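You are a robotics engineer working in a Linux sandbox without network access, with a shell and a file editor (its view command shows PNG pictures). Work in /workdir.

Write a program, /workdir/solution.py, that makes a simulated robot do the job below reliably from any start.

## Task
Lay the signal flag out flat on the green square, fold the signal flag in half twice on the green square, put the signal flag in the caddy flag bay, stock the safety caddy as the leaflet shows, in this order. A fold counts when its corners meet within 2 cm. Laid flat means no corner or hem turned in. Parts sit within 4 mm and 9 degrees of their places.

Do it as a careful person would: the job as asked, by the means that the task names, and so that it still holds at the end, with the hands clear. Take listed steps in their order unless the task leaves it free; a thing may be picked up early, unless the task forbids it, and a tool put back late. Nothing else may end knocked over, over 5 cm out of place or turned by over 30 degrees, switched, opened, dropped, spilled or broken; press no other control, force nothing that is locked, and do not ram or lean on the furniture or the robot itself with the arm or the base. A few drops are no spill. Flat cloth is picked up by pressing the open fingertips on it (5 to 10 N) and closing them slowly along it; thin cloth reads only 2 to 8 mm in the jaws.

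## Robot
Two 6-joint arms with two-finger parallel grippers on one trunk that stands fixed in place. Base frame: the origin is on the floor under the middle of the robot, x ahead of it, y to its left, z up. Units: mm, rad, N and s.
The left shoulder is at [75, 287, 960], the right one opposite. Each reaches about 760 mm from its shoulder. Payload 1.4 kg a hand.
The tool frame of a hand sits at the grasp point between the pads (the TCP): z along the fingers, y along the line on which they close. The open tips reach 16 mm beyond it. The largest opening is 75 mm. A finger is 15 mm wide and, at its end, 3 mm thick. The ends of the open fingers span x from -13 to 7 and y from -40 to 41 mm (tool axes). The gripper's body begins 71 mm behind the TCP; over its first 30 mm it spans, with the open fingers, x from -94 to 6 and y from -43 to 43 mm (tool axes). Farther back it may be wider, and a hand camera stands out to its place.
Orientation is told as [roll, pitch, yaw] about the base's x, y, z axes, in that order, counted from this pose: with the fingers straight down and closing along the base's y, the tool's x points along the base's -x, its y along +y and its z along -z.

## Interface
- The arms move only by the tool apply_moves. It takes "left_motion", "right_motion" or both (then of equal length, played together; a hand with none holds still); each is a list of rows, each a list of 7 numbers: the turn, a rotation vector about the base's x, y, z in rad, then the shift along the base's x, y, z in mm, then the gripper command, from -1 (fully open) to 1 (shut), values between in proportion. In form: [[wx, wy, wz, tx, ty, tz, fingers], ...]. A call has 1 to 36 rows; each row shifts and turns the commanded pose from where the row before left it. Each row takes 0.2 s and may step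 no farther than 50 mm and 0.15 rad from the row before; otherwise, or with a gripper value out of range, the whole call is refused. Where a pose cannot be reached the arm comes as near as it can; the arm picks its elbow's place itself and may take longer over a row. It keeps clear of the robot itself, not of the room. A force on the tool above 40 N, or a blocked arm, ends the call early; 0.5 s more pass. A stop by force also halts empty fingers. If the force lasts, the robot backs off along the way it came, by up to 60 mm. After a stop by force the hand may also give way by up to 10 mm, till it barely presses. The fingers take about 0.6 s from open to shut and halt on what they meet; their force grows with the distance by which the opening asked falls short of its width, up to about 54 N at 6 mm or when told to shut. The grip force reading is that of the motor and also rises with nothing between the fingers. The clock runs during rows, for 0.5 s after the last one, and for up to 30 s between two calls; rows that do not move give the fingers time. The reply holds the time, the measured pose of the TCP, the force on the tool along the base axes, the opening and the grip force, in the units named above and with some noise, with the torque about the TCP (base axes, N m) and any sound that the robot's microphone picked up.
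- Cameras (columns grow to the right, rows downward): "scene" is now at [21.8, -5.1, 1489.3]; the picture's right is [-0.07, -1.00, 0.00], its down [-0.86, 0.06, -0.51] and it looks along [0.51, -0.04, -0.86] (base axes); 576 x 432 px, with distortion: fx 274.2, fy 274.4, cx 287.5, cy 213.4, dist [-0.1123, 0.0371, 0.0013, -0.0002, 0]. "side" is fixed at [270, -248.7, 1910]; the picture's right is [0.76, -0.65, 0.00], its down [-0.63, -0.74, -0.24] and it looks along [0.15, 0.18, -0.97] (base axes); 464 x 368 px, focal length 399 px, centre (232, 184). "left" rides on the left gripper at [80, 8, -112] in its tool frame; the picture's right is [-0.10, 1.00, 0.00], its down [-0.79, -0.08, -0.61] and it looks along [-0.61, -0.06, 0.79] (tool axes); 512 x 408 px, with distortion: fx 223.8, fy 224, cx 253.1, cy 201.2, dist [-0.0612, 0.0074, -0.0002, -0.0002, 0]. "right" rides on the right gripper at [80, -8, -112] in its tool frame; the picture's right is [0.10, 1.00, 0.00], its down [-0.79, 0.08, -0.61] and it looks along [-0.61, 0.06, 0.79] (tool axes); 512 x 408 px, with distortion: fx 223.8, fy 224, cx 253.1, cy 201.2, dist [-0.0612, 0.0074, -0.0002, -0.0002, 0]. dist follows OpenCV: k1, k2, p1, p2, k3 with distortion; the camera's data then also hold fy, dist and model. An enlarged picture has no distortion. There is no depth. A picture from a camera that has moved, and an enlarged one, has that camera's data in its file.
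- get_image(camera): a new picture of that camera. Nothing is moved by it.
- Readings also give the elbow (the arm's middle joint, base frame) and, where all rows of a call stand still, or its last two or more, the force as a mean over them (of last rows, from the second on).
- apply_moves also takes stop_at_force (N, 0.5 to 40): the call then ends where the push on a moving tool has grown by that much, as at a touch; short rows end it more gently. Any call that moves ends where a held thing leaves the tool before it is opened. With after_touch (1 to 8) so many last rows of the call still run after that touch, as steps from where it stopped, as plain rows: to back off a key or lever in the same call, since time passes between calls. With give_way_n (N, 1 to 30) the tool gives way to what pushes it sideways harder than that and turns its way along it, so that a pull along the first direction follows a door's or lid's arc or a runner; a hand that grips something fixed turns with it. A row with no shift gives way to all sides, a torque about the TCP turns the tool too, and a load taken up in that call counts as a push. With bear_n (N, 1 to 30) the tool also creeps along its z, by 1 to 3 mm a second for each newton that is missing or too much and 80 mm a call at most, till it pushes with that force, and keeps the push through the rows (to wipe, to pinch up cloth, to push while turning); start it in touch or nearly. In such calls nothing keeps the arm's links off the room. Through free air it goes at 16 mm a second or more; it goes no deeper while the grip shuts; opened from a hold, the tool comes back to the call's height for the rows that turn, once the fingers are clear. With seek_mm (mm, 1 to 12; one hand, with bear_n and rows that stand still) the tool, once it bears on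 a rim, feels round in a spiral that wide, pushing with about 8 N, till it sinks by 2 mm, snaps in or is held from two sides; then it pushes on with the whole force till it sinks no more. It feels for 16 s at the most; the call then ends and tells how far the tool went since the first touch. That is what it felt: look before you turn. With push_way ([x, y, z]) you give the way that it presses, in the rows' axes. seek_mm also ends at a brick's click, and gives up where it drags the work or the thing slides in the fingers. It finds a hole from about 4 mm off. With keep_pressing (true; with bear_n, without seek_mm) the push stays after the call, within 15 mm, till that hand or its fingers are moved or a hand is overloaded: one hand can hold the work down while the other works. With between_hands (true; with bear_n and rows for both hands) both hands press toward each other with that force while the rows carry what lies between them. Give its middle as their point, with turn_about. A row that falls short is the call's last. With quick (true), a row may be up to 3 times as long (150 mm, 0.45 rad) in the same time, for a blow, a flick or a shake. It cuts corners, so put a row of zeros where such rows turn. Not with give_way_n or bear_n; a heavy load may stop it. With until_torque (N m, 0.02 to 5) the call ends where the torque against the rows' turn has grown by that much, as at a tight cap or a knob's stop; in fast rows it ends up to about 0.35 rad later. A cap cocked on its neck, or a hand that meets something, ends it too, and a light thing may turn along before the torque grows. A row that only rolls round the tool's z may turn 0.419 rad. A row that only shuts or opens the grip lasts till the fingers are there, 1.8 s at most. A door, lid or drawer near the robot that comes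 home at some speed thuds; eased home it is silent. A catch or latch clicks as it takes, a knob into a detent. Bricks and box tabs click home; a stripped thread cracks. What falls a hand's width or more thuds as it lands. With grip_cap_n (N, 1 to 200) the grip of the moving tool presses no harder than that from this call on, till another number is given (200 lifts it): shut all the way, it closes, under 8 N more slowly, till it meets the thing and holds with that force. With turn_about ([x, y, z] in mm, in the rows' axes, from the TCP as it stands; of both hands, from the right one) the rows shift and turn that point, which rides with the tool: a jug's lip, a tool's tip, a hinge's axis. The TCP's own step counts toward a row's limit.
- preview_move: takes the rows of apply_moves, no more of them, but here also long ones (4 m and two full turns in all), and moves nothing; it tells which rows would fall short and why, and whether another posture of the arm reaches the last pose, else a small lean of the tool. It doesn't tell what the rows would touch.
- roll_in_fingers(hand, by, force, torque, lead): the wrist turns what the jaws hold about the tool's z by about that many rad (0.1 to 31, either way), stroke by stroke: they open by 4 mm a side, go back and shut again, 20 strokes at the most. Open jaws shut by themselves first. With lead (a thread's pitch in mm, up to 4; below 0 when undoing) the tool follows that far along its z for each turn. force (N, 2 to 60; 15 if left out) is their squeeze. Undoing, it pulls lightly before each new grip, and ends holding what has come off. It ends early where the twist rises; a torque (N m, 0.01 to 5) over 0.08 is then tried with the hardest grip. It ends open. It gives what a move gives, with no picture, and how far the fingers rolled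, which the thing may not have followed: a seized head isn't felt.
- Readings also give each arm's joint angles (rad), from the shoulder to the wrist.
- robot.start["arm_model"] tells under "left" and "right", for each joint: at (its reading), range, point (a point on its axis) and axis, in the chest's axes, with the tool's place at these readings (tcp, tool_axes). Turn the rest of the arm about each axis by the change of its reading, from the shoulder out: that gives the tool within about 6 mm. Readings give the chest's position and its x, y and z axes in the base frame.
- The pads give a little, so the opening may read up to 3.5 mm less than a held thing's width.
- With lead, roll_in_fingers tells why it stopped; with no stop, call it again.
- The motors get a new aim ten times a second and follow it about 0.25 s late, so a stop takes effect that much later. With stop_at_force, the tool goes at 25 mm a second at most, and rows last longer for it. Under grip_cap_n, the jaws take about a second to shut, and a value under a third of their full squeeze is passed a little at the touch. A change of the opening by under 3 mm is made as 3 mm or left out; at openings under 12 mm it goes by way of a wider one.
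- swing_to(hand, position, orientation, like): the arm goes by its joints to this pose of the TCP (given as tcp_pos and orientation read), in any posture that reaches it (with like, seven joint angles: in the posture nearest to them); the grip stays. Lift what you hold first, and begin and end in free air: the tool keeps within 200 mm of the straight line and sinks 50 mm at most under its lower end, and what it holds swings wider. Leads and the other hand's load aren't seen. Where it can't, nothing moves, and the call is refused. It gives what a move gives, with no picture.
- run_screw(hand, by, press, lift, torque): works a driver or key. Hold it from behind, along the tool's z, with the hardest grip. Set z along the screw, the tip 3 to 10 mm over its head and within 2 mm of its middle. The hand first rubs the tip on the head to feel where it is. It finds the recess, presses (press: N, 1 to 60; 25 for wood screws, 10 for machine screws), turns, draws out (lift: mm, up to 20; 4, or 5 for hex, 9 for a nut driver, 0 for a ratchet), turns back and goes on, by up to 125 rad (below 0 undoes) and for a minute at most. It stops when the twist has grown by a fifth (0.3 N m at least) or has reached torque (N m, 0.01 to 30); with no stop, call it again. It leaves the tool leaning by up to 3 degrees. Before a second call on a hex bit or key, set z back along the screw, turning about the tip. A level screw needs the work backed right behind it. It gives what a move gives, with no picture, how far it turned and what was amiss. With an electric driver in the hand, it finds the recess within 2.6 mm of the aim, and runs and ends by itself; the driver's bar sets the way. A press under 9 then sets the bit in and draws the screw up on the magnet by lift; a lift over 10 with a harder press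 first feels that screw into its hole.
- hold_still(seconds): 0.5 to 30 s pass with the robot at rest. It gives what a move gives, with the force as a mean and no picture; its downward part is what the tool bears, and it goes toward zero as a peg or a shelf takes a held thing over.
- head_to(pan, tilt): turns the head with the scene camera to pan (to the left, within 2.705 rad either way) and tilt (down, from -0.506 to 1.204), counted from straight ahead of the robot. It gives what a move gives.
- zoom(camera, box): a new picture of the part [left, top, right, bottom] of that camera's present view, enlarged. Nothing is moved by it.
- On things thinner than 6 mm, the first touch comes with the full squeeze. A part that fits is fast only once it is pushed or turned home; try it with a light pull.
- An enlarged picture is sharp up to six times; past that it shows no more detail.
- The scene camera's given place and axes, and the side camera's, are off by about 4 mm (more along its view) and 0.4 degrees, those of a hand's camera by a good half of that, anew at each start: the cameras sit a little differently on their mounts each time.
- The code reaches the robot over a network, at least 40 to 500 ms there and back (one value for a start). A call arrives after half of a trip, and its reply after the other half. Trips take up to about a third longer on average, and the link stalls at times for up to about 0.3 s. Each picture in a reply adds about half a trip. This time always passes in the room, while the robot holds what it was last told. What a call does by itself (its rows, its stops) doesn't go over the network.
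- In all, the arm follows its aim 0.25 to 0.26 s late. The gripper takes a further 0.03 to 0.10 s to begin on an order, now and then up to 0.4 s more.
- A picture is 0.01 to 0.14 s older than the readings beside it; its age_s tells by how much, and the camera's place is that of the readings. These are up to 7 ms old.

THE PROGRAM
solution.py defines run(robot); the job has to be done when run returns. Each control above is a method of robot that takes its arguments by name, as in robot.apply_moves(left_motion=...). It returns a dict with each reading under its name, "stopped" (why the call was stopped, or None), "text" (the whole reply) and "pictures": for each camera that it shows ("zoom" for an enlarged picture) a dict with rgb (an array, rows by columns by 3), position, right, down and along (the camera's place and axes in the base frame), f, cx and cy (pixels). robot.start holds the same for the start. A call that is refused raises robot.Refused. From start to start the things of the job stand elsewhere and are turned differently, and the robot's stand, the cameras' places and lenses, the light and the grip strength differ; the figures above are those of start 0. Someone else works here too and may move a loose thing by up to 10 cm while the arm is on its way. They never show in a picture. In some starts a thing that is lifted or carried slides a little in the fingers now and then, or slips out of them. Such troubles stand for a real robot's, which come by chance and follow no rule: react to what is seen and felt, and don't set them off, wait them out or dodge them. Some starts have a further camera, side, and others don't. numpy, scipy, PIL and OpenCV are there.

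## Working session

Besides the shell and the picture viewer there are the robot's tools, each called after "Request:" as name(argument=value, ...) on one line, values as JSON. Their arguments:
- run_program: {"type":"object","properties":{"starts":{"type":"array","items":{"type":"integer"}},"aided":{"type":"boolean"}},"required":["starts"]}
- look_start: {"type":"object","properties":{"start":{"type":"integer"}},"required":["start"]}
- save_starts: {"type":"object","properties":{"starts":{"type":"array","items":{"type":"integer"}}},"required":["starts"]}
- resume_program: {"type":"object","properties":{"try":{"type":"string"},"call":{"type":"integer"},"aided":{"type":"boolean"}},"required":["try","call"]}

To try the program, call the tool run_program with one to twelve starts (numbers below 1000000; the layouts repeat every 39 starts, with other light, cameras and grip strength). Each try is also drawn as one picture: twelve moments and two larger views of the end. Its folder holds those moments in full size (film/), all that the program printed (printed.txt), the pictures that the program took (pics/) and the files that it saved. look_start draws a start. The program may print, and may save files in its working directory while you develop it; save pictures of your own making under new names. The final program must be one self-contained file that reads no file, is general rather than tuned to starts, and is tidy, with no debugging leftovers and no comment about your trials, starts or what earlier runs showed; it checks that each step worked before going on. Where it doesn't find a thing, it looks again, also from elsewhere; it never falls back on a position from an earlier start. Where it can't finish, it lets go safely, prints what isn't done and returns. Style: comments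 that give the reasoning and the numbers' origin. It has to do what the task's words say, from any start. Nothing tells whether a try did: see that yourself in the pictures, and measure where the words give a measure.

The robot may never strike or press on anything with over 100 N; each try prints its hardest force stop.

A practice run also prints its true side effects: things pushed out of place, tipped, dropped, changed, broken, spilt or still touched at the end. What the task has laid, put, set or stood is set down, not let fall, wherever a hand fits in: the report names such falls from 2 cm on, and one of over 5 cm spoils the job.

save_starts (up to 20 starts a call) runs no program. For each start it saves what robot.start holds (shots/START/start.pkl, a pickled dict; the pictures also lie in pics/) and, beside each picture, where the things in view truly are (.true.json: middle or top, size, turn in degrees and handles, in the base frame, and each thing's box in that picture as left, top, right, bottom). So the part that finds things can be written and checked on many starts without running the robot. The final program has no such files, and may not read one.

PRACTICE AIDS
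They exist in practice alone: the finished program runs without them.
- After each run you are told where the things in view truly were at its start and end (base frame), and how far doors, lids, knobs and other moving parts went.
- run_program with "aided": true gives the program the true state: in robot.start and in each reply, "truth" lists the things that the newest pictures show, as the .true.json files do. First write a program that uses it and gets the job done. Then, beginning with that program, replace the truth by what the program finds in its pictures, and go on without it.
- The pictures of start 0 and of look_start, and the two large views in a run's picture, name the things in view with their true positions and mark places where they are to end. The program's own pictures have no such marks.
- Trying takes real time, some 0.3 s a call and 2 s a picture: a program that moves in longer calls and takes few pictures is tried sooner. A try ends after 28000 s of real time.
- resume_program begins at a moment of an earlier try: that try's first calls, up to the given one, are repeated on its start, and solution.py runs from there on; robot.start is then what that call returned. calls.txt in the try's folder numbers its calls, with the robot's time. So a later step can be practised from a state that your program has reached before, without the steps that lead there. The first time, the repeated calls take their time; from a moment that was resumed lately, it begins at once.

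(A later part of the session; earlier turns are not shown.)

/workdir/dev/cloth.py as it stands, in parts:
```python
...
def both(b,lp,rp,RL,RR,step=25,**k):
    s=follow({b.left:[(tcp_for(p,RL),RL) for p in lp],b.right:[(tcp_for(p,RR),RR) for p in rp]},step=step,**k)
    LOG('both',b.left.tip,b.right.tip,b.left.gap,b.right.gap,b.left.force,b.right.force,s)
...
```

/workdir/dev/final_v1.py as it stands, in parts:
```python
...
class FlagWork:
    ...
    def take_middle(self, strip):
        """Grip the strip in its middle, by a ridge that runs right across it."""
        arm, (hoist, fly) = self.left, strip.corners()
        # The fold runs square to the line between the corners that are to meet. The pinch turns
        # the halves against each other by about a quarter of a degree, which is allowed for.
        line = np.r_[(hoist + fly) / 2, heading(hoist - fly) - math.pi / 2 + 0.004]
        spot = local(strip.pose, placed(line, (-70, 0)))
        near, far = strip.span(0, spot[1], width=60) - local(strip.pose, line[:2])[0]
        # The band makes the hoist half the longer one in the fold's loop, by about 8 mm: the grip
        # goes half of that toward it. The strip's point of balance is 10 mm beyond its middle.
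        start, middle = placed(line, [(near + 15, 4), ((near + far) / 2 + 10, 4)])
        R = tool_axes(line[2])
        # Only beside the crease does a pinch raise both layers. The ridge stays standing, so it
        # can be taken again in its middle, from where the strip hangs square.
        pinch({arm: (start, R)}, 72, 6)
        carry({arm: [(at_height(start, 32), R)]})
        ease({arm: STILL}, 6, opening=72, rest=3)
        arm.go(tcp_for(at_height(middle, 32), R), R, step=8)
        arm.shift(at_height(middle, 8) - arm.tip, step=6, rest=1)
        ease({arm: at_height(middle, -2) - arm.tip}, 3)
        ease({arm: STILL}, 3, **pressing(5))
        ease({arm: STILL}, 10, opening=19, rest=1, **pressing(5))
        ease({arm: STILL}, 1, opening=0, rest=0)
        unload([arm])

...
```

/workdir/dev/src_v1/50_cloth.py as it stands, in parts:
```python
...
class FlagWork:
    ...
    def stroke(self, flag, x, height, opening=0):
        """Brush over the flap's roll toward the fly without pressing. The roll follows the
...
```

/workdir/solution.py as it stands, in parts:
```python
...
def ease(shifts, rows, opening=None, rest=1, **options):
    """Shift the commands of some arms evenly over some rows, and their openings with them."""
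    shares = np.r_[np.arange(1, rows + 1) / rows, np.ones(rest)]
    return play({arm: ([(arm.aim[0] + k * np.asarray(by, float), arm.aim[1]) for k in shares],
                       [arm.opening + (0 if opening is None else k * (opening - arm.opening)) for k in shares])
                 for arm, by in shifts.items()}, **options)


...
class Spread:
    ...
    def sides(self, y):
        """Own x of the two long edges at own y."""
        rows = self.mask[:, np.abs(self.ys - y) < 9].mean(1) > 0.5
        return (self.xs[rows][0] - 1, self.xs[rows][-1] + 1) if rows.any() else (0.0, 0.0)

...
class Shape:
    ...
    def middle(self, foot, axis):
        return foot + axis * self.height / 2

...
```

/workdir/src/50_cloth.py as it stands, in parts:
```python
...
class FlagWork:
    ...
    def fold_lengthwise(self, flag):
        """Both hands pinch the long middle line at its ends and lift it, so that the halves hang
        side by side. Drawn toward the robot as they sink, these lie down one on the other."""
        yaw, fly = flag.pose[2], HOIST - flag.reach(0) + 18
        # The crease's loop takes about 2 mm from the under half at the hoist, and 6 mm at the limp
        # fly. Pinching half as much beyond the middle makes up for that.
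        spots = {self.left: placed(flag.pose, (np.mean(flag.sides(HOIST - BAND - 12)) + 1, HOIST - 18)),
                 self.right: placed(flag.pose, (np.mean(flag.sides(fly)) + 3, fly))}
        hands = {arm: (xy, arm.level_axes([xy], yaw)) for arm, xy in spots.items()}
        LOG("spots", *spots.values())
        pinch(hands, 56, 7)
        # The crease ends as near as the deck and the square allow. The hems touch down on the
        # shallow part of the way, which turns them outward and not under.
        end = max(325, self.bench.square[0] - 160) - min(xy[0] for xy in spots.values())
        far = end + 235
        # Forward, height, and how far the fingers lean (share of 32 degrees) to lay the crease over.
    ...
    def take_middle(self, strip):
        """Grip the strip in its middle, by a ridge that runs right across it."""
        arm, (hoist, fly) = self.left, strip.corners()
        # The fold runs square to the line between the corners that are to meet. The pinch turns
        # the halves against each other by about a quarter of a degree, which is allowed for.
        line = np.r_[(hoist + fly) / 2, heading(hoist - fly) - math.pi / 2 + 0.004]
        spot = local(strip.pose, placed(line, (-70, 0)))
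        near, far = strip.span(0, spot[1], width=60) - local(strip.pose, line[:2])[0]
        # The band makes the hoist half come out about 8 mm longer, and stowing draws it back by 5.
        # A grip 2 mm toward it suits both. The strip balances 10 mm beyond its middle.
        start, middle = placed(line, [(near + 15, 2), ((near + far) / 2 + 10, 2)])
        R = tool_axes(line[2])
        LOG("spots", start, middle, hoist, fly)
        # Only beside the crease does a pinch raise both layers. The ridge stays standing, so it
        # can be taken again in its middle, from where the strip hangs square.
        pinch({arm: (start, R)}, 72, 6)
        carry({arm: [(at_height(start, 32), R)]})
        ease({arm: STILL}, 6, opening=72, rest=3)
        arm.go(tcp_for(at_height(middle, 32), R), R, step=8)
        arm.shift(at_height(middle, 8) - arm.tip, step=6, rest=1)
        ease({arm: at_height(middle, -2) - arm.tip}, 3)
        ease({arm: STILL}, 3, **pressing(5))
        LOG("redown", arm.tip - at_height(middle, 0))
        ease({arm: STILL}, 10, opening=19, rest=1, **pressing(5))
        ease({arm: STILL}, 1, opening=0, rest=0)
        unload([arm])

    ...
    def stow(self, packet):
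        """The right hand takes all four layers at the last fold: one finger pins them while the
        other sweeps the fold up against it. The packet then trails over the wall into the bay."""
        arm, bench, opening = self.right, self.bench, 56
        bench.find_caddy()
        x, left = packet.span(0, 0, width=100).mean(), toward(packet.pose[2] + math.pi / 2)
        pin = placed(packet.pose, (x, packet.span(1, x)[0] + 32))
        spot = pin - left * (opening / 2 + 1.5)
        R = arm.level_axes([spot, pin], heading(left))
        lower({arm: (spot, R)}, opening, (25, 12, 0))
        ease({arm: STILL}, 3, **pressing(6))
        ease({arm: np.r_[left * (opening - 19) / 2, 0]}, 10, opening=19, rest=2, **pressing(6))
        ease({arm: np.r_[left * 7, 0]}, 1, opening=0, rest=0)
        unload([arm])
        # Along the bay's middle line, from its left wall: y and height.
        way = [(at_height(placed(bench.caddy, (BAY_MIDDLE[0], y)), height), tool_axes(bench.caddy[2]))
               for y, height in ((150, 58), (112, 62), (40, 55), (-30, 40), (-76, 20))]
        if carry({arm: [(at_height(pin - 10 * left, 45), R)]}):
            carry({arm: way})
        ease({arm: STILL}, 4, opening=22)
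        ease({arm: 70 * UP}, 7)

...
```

View /workdir/v/m.png

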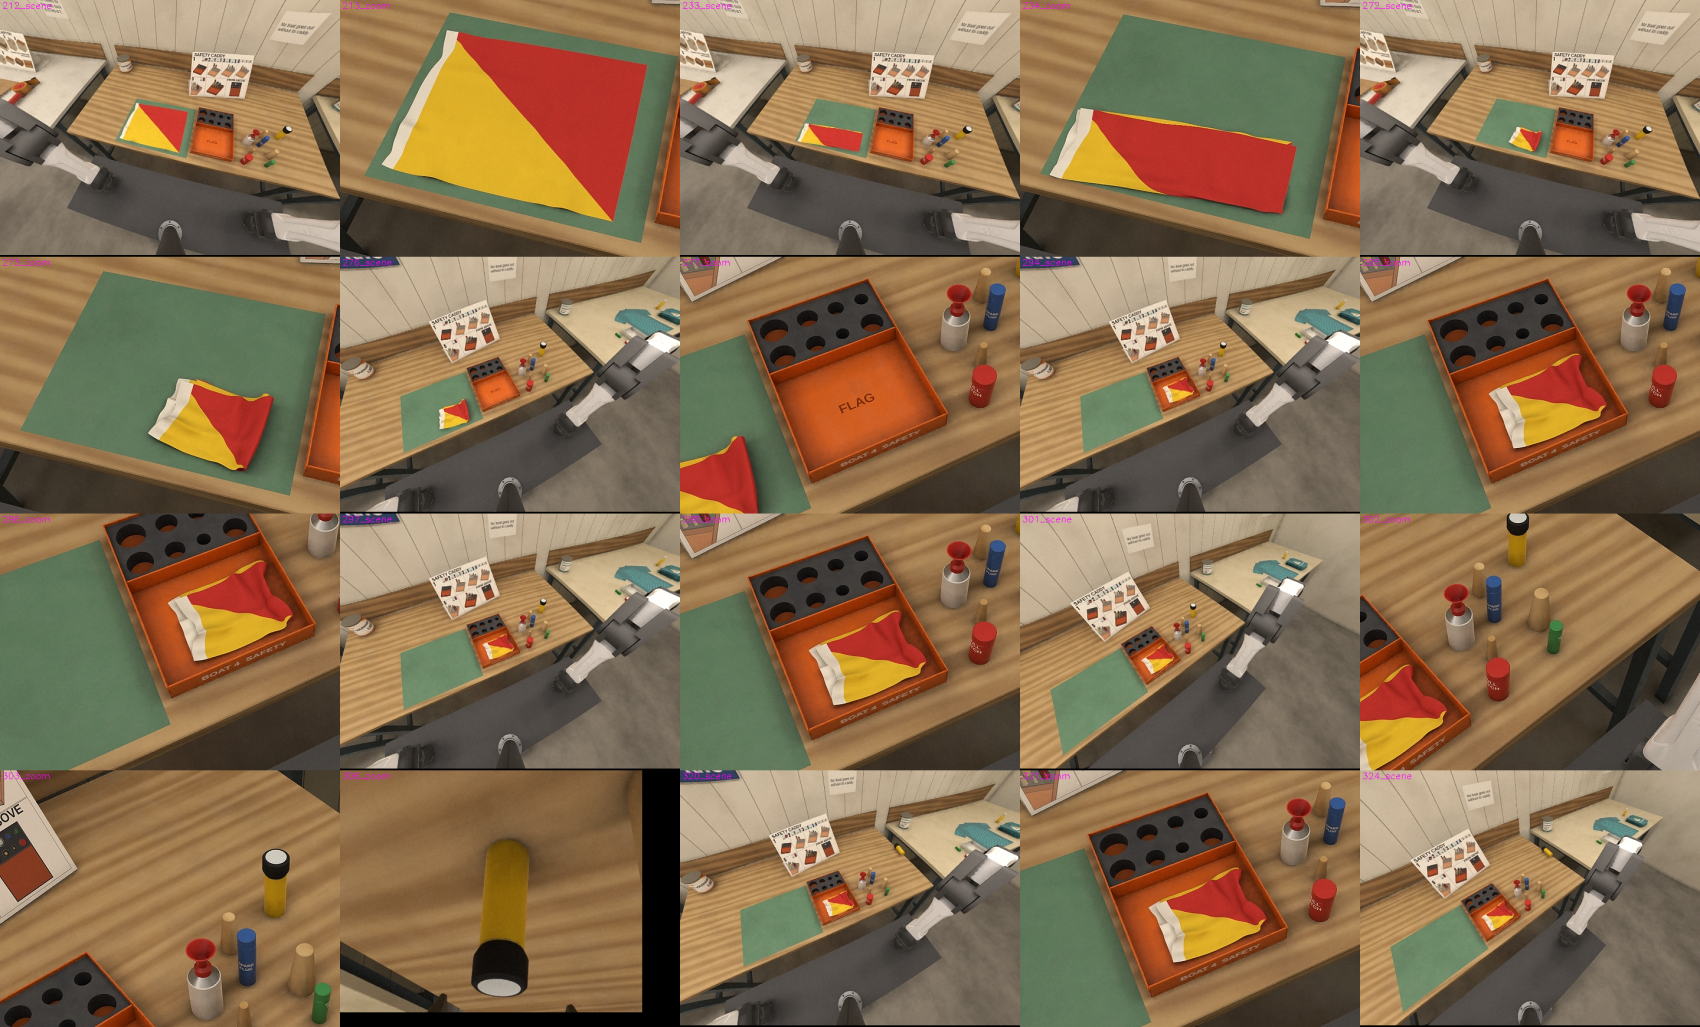

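```bash
cd /workdir; python3 - <<'E'
def edit(p,*pairs):
    s=open(p).read()
    for a,b in pairs:
        assert s.count(a)==1,a
        s=s.replace(a,b)
    open(p,'w').write(s)
edit('src/50_cloth.py',
("and 6 mm at the limp\n        # fly.","and 10 mm at the limp\n        # fly."),
("np.mean(flag.sides(fly)) + 3","np.mean(flag.sides(fly)) + 5"),
("""        # The band makes the hoist half come out about 8 mm longer, and stowing draws it back by 5.
        # A grip 2 mm toward it suits both. The strip balances 10 mm beyond its middle.
""","""        # The band makes the hoist half the longer one in the fold's loop, by about 8 mm: the grip
        # goes half of that toward it. The strip balances 10 mm beyond its middle.
"""),
("[(near + 15, 2), ((near + far) / 2 + 10, 2)]","[(near + 15, 4), ((near + far) / 2 + 10, 4)]"),
("""        ease({arm: np.r_[left * (opening - 19) / 2, 0]}, 10,""","""        # The hand moves against the pinning finger's stroke. It leads by 8 mm, as it lags in the
        # last quick shutting, where that finger would draw the upper layers toward the fold.
        ease({arm: np.r_[left * ((opening - 19) / 2 + 8), 0]}, 10,"""))
E
python3 tools/final.py | grep -v "unused local"; python3 -m py_compile solution.py; diff dev/final_v2.py solution.py | grep '^>' ; cp solution.py dev/final_v3.py
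```

```text
lines 2253 longest 120 over120 0
>         # The crease's loop takes about 2 mm from the under half at the hoist, and 10 mm at the limp
>                  self.right: placed(flag.pose, (np.mean(flag.sides(fly)) + 5, fly))}
>         # The band makes the hoist half the longer one in the fold's loop, by about 8 mm: the grip
>         # goes half of that toward it. The strip balances 10 mm beyond its middle.
>         start, middle = placed(line, [(near + 15, 4), ((near + far) / 2 + 10, 4)])
>         # The hand moves against the pinning finger's stroke. It leads by 8 mm, as it lags in the
>         # last quick shutting, where that finger would draw the upper layers toward the fold.
>         ease({arm: np.r_[left * ((opening - 19) / 2 + 8), 0]}, 10, opening=19, rest=2, **pressing(6))
```

Request:
run_program(starts=[122,123,124,149,154,160], aided=false)

```text
start 122: the program ran to its end; ended at 1265 s after 534 calls; force stops 0; side effects: none; picture: runs/143_start122/film.png
truly, at the start (base frame, mm): signal flag middle [524.0, 188.0, 743.0], its own corners [[407.0, 367.0, 740.0], [340.0, 80.0, 740.0], [604.0, 232.0, 741.0], [708.0, 321.0, 740.0]], 74% lying open; green square top [485.0, 165.0, 740.0], turned -90.0 degrees; caddy flag bay top [437.0, -185.0, 744.0], turned -90.0 degrees; signal horn middle [344.0, -497.0, 804.0], turned -89.0 degrees; flashlight middle [675.0, -384.0, 797.0], turned -139.0 degrees; spare plug tube middle [553.0, -406.0, 790.0], turned -67.0 degrees; shear pin tube middle [603.0, -505.0, 775.0], turned 167.0 degrees; large bung middle [472.0, -405.0, 782.0], turned -118.0 degrees; medium bung middle [529.0, -502.0, 776.0], turned 10.0 degrees; small bung middle [347.0, -372.0, 770.0],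 turned 57.0 degrees; patch tub middle [699.0, -532.0, 778.0], turned 63.0 degrees; safety caddy middle [500.0, -185.0, 760.0], turned -90.0 degrees
truly, at the end (base frame, mm): signal flag middle [432.0, -209.0, 748.0], its own corners [[497.0, -124.0, 745.0], [494.0, -125.0, 745.0], [498.0, -122.0, 744.0], [498.0, -140.0, 749.0]], 19% lying open; green square top [485.0, 165.0, 740.0], turned -90.0 degrees; caddy flag bay top [437.0, -185.0, 744.0], turned -90.0 degrees; signal horn middle [620.0, -106.0, 808.0], turned -69.0 degrees; flashlight middle [621.0, -168.0, 801.0], turned -115.0 degrees; spare plug tube middle [621.0, -222.0, 794.0], turned -17.0 degrees; shear pin tube middle [621.0, -271.0, 779.0], turned -171.0 degrees; large bung middle [562.0, -103.0, 786.0], turned -68.0 degrees; medium bung middle [562.0, -162.0, 780.0], turned -144.0 degrees; small bung middle [562.0, -212.0, 774.0], turned 79.0 degrees; patch tub middle [562.0, -268.0, 782.0], turned 103.0 degrees
The flag is folded and stowed, and the caddy is stocked.

start 123: the program ran to its end; ended at 663 s after 263 calls; force stops 0; side effects: none; picture: runs/143_start123/film.png
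truly, at the start (base frame, mm): signal flag middle [449.0, 106.0, 743.0], its own corners [[303.0, 262.0, 740.0], [287.0, -34.0, 740.0], [520.0, 163.0, 741.0], [608.0, 268.0, 740.0]], 74% lying open; green square top [435.0, 115.0, 740.0], turned -90.0 degrees; caddy flag bay top [387.0, -235.0, 744.0], turned -90.0 degrees; signal horn middle [546.0, -601.0, 804.0], turned 3.0 degrees; flashlight middle [244.0, -379.0, 797.0], turned -29.0 degrees; spare plug tube middle [536.0, -460.0, 790.0], turned -33.0 degrees; shear pin tube middle [302.0, -458.0, 775.0], turned -101.0 degrees; large bung middle [565.0, -531.0, 782.0], turned 43.0 degrees; medium bung middle [329.0, -405.0, 776.0], turned -78.0 degrees; small bung middle [456.0, -439.0, 770.0], turned 122.0 degrees; patch tub middle [368.0, -501.0, 778.0], turned 18.0 degrees; safety caddy middle [450.0, -235.0, 760.0], turned -90.0 degrees
truly, at the end (base frame, mm): signal flag middle [439.0, 100.0, 744.0], its own corners [[617.0, 221.0, 740.0], [293.0, 241.0, 740.0], [272.0, -21.0, 740.0], [578.0, -41.0, 740.0]], 75% lying open; green square top [435.0, 115.0, 740.0], turned -90.0 degrees; caddy flag bay top [387.0, -235.0, 744.0], turned -90.0 degrees; signal horn middle [546.0, -601.0, 804.0], turned 3.0 degrees; flashlight middle [244.0, -379.0, 797.0], turned -29.0 degrees; spare plug tube middle [536.0, -460.0, 790.0], turned -33.0 degrees; shear pin tube middle [302.0, -458.0, 775.0], turned -101.0 degrees; large bung middle [565.0, -531.0, 782.0], turned 43.0 degrees; medium bung middle [329.0, -405.0, 776.0], turned -78.0 degrees; small bung middle [456.0, -439.0, 770.0], turned 122.0 degrees; patch tub middle [368.0, -501.0, 778.0], turned 18.0 degrees
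Stopped: the flag would not lie flat. Not done: lay the flag flat; fold the flag once; fold the flag again; put the flag in its bay; put the flashlight in; put the signal horn in; put the shear pin tube in; put the spare plug tube in; put the large bung in; put the medium bung in; put the small bung in; put the patch tub in.

start 124: the program ran to its end; ended at 980 s after 454 calls; force stops 0; side effects: none; picture: runs/143_start124/film.png
truly, at the start (base frame, mm): signal flag middle [488.0, 92.0, 743.0], its own corners [[359.0, 263.0, 740.0], [312.0, -29.0, 740.0], [565.0, 141.0, 741.0], [663.0, 236.0, 740.0]], 73% lying open; green square top [485.0, 65.0, 740.0], turned -90.0 degrees; caddy flag bay top [437.0, -285.0, 744.0], turned -90.0 degrees; signal horn middle [487.0, -545.0, 804.0], turned 176.0 degrees; flashlight middle [694.0, -443.0, 797.0], turned -169.0 degrees; spare plug tube middle [342.0, -532.0, 790.0], turned 60.0 degrees; shear pin tube middle [525.0, -719.0, 775.0], turned 115.0 degrees; large bung middle [433.0, -471.0, 782.0], turned -46.0 degrees; medium bung middle [572.0, -475.0, 776.0], turned -57.0 degrees; small bung middle [466.0, -609.0, 770.0], turned 148.0 degrees; patch tub middle [586.0, -557.0, 778.0], turned 58.0 degrees; safety caddy middle [500.0, -285.0, 760.0], turned -90.0 degrees
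truly, at the end (base frame, mm): signal flag middle [435.0, -306.0, 749.0], its own corners [[502.0, -228.0, 751.0], [503.0, -225.0, 745.0], [495.0, -217.0, 744.0], [508.0, -238.0, 751.0]], 19% lying open; green square top [485.0, 65.0, 740.0], turned -90.0 degrees; caddy flag bay top [437.0, -285.0, 744.0], turned -90.0 degrees; signal horn middle [621.0, -204.0, 808.0], turned 177.0 degrees; flashlight middle [621.0, -266.0, 801.0], turned -159.0 degrees; spare plug tube middle [621.0, -321.0, 794.0], turned 109.0 degrees; shear pin tube middle [621.0, -371.0, 779.0], turned 145.0 degrees; large bung middle [561.0, -202.0, 786.0], turned -11.0 degrees; medium bung middle [562.0, -260.0, 780.0], turned -39.0 degrees; small bung middle [563.0, -310.0, 774.0], turned -174.0 degrees; patch tub middle [562.0, -366.0, 782.0], turned 67.0 degrees
The flag is folded and stowed, and the caddy is stocked.

start 149: the program ran to its end; ended at 1213 s after 588 calls; force stops 0; side effects: none; picture: runs/143_start149/film.png
truly, at the start (base frame, mm): signal flag middle [380.0, 145.0, 743.0], its own corners [[224.0, 293.0, 740.0], [225.0, -2.0, 740.0], [449.0, 205.0, 741.0], [528.0, 317.0, 740.0]], 74% lying open; green square top [385.0, 115.0, 740.0], turned -90.0 degrees; caddy flag bay top [337.0, -235.0, 744.0], turned -90.0 degrees; signal horn middle [657.0, -557.0, 804.0], turned -40.0 degrees; flashlight middle [401.0, -438.0, 797.0], turned -144.0 degrees; spare plug tube middle [400.0, -543.0, 790.0], turned 88.0 degrees; shear pin tube middle [276.0, -623.0, 775.0], turned 173.0 degrees; large bung middle [643.0, -410.0, 782.0], turned -158.0 degrees; medium bung middle [588.0, -476.0, 776.0], turned 46.0 degrees; small bung middle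 [328.0, -426.0, 770.0], turned -68.0 degrees; patch tub middle [462.0, -548.0, 778.0], turned 156.0 degrees; safety caddy middle [400.0, -235.0, 760.0], turned -90.0 degrees
truly, at the end (base frame, mm): signal flag middle [331.0, -258.0, 749.0], its own corners [[387.0, -165.0, 744.0], [369.0, -164.0, 745.0], [394.0, -177.0, 744.0], [389.0, -188.0, 749.0]], 18% lying open; green square top [385.0, 115.0, 740.0], turned -90.0 degrees; caddy flag bay top [335.0, -239.0, 744.0], turned -89.0 degrees; signal horn middle [517.0, -156.0, 808.0], turned -45.0 degrees; flashlight middle [518.0, -218.0, 801.0], turned -110.0 degrees; spare plug tube middle [520.0, -271.0, 794.0], turned 56.0 degrees; shear pin tube middle [521.0, -321.0, 779.0], turned -127.0 degrees; large bung middle [458.0, -154.0, 786.0], turned -122.0 degrees; medium bung middle [460.0, -212.0, 780.0], turned 74.0 degrees; small bung middle [461.0, -262.0, 774.0], turned -57.0 degrees; patch tub middle [463.0, -319.0, 782.0], turned 173.0 degrees
The flag is folded and stowed, and the caddy is stocked.

start 154: the program ran to its end; ended at 1544 s after 858 calls; force stops 0; side effects: none; picture: runs/143_start154/film.png
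truly, at the start (base frame, mm): signal flag middle [406.0, 260.0, 743.0], its own corners [[235.0, 389.0, 740.0], [270.0, 95.0, 740.0], [467.0, 328.0, 741.0], [534.0, 447.0, 740.0]], 74% lying open; green square top [385.0, 265.0, 740.0], turned -90.0 degrees; caddy flag bay top [337.0, -85.0, 744.0], turned -90.0 degrees; signal horn middle [482.0, -289.0, 804.0], turned -137.0 degrees; flashlight middle [652.0, -356.0, 797.0], turned -157.0 degrees; spare plug tube middle [368.0, -279.0, 790.0], turned 168.0 degrees; shear pin tube middle [451.0, -427.0, 775.0], turned -179.0 degrees; large bung middle [411.0, -373.0, 782.0], turned -32.0 degrees; medium bung middle [301.0, -327.0, 776.0], turned 107.0 degrees; small bung middle [568.0, -257.0, 770.0], turned 139.0 degrees; patch tub middle [240.0, -245.0, 778.0], turned 155.0 degrees; safety caddy middle [400.0, -85.0, 760.0], turned -90.0 degrees
truly, at the end (base frame, mm): signal flag middle [335.0, -103.0, 750.0], its own corners [[398.0, -14.0, 744.0], [396.0, -32.0, 745.0], [408.0, -34.0, 744.0], [403.0, -39.0, 749.0]], 19% lying open; green square top [385.0, 265.0, 740.0], turned -90.0 degrees; caddy flag bay top [342.0, -80.0, 744.0], turned -91.0 degrees; signal horn middle [527.0, -3.0, 808.0], turned -178.0 degrees; flashlight middle [526.0, -65.0, 801.0], turned -123.0 degrees; spare plug tube middle [525.0, -120.0, 794.0], turned -121.0 degrees; shear pin tube middle [524.0, -169.0, 779.0], turned -138.0 degrees; large bung middle [469.0, 1.0, 786.0], turned 13.0 degrees; medium bung middle [468.0, -58.0, 780.0], turned 93.0 degrees; small bung middle [468.0, -108.0, 774.0], turned 159.0 degrees; patch tub middle [467.0, -164.0, 782.0], turned 153.0 degrees
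The flag is folded and stowed, and the caddy is stocked.

start 160: the program ran to its end; ended at 887 s after 451 calls; force stops 0; side effects: none; picture: runs/143_start160/film.png
truly, at the start (base frame, mm): signal flag middle [405.0, 248.0, 743.0], its own corners [[246.0, 393.0, 740.0], [254.0, 97.0, 740.0], [471.0, 311.0, 741.0], [550.0, 422.0, 740.0]], 74% lying open; green square top [385.0, 215.0, 740.0], turned -90.0 degrees; caddy flag bay top [337.0, -135.0, 744.0], turned -90.0 degrees; signal horn middle [478.0, -419.0, 804.0], turned -173.0 degrees; flashlight middle [479.0, -318.0, 797.0], turned -49.0 degrees; spare plug tube middle [236.0, -500.0, 790.0], turned 112.0 degrees; shear pin tube middle [384.0, -419.0, 775.0], turned 0.0 degrees; large bung middle [574.0, -480.0, 782.0], turned -177.0 degrees; medium bung middle [289.0, -308.0, 776.0], turned 157.0 degrees; small bung middle [307.0, -451.0, 770.0], turned -119.0 degrees; patch tub middle [355.0, -307.0, 778.0], turned 51.0 degrees; safety caddy middle [400.0, -135.0, 760.0], turned -90.0 degrees
truly, at the end (base frame, mm): signal flag middle [331.0, -166.0, 748.0], its own corners [[388.0, -68.0, 744.0], [389.0, -95.0, 745.0], [399.0, -91.0, 744.0], [388.0, -76.0, 745.0]], 19% lying open; green square top [385.0, 215.0, 740.0], turned -90.0 degrees; caddy flag bay top [337.0, -135.0, 744.0], turned -90.0 degrees; signal horn middle [521.0, -56.0, 808.0], turned -66.0 degrees; flashlight middle [521.0, -118.0, 801.0], turned -25.0 degrees; spare plug tube middle [522.0, -172.0, 794.0], turned 104.0 degrees; shear pin tube middle [522.0, -220.0, 779.0], turned 26.0 degrees; large bung middle [462.0, -53.0, 786.0], turned -126.0 degrees; medium bung middle [464.0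, -110.0, 780.0], turned 120.0 degrees; small bung middle [463.0, -161.0, 774.0], turned -66.0 degrees; patch tub middle [462.0, -216.0, 782.0], turned 44.0 degrees
The flag is folded and stowed, and the caddy is stocked.
```

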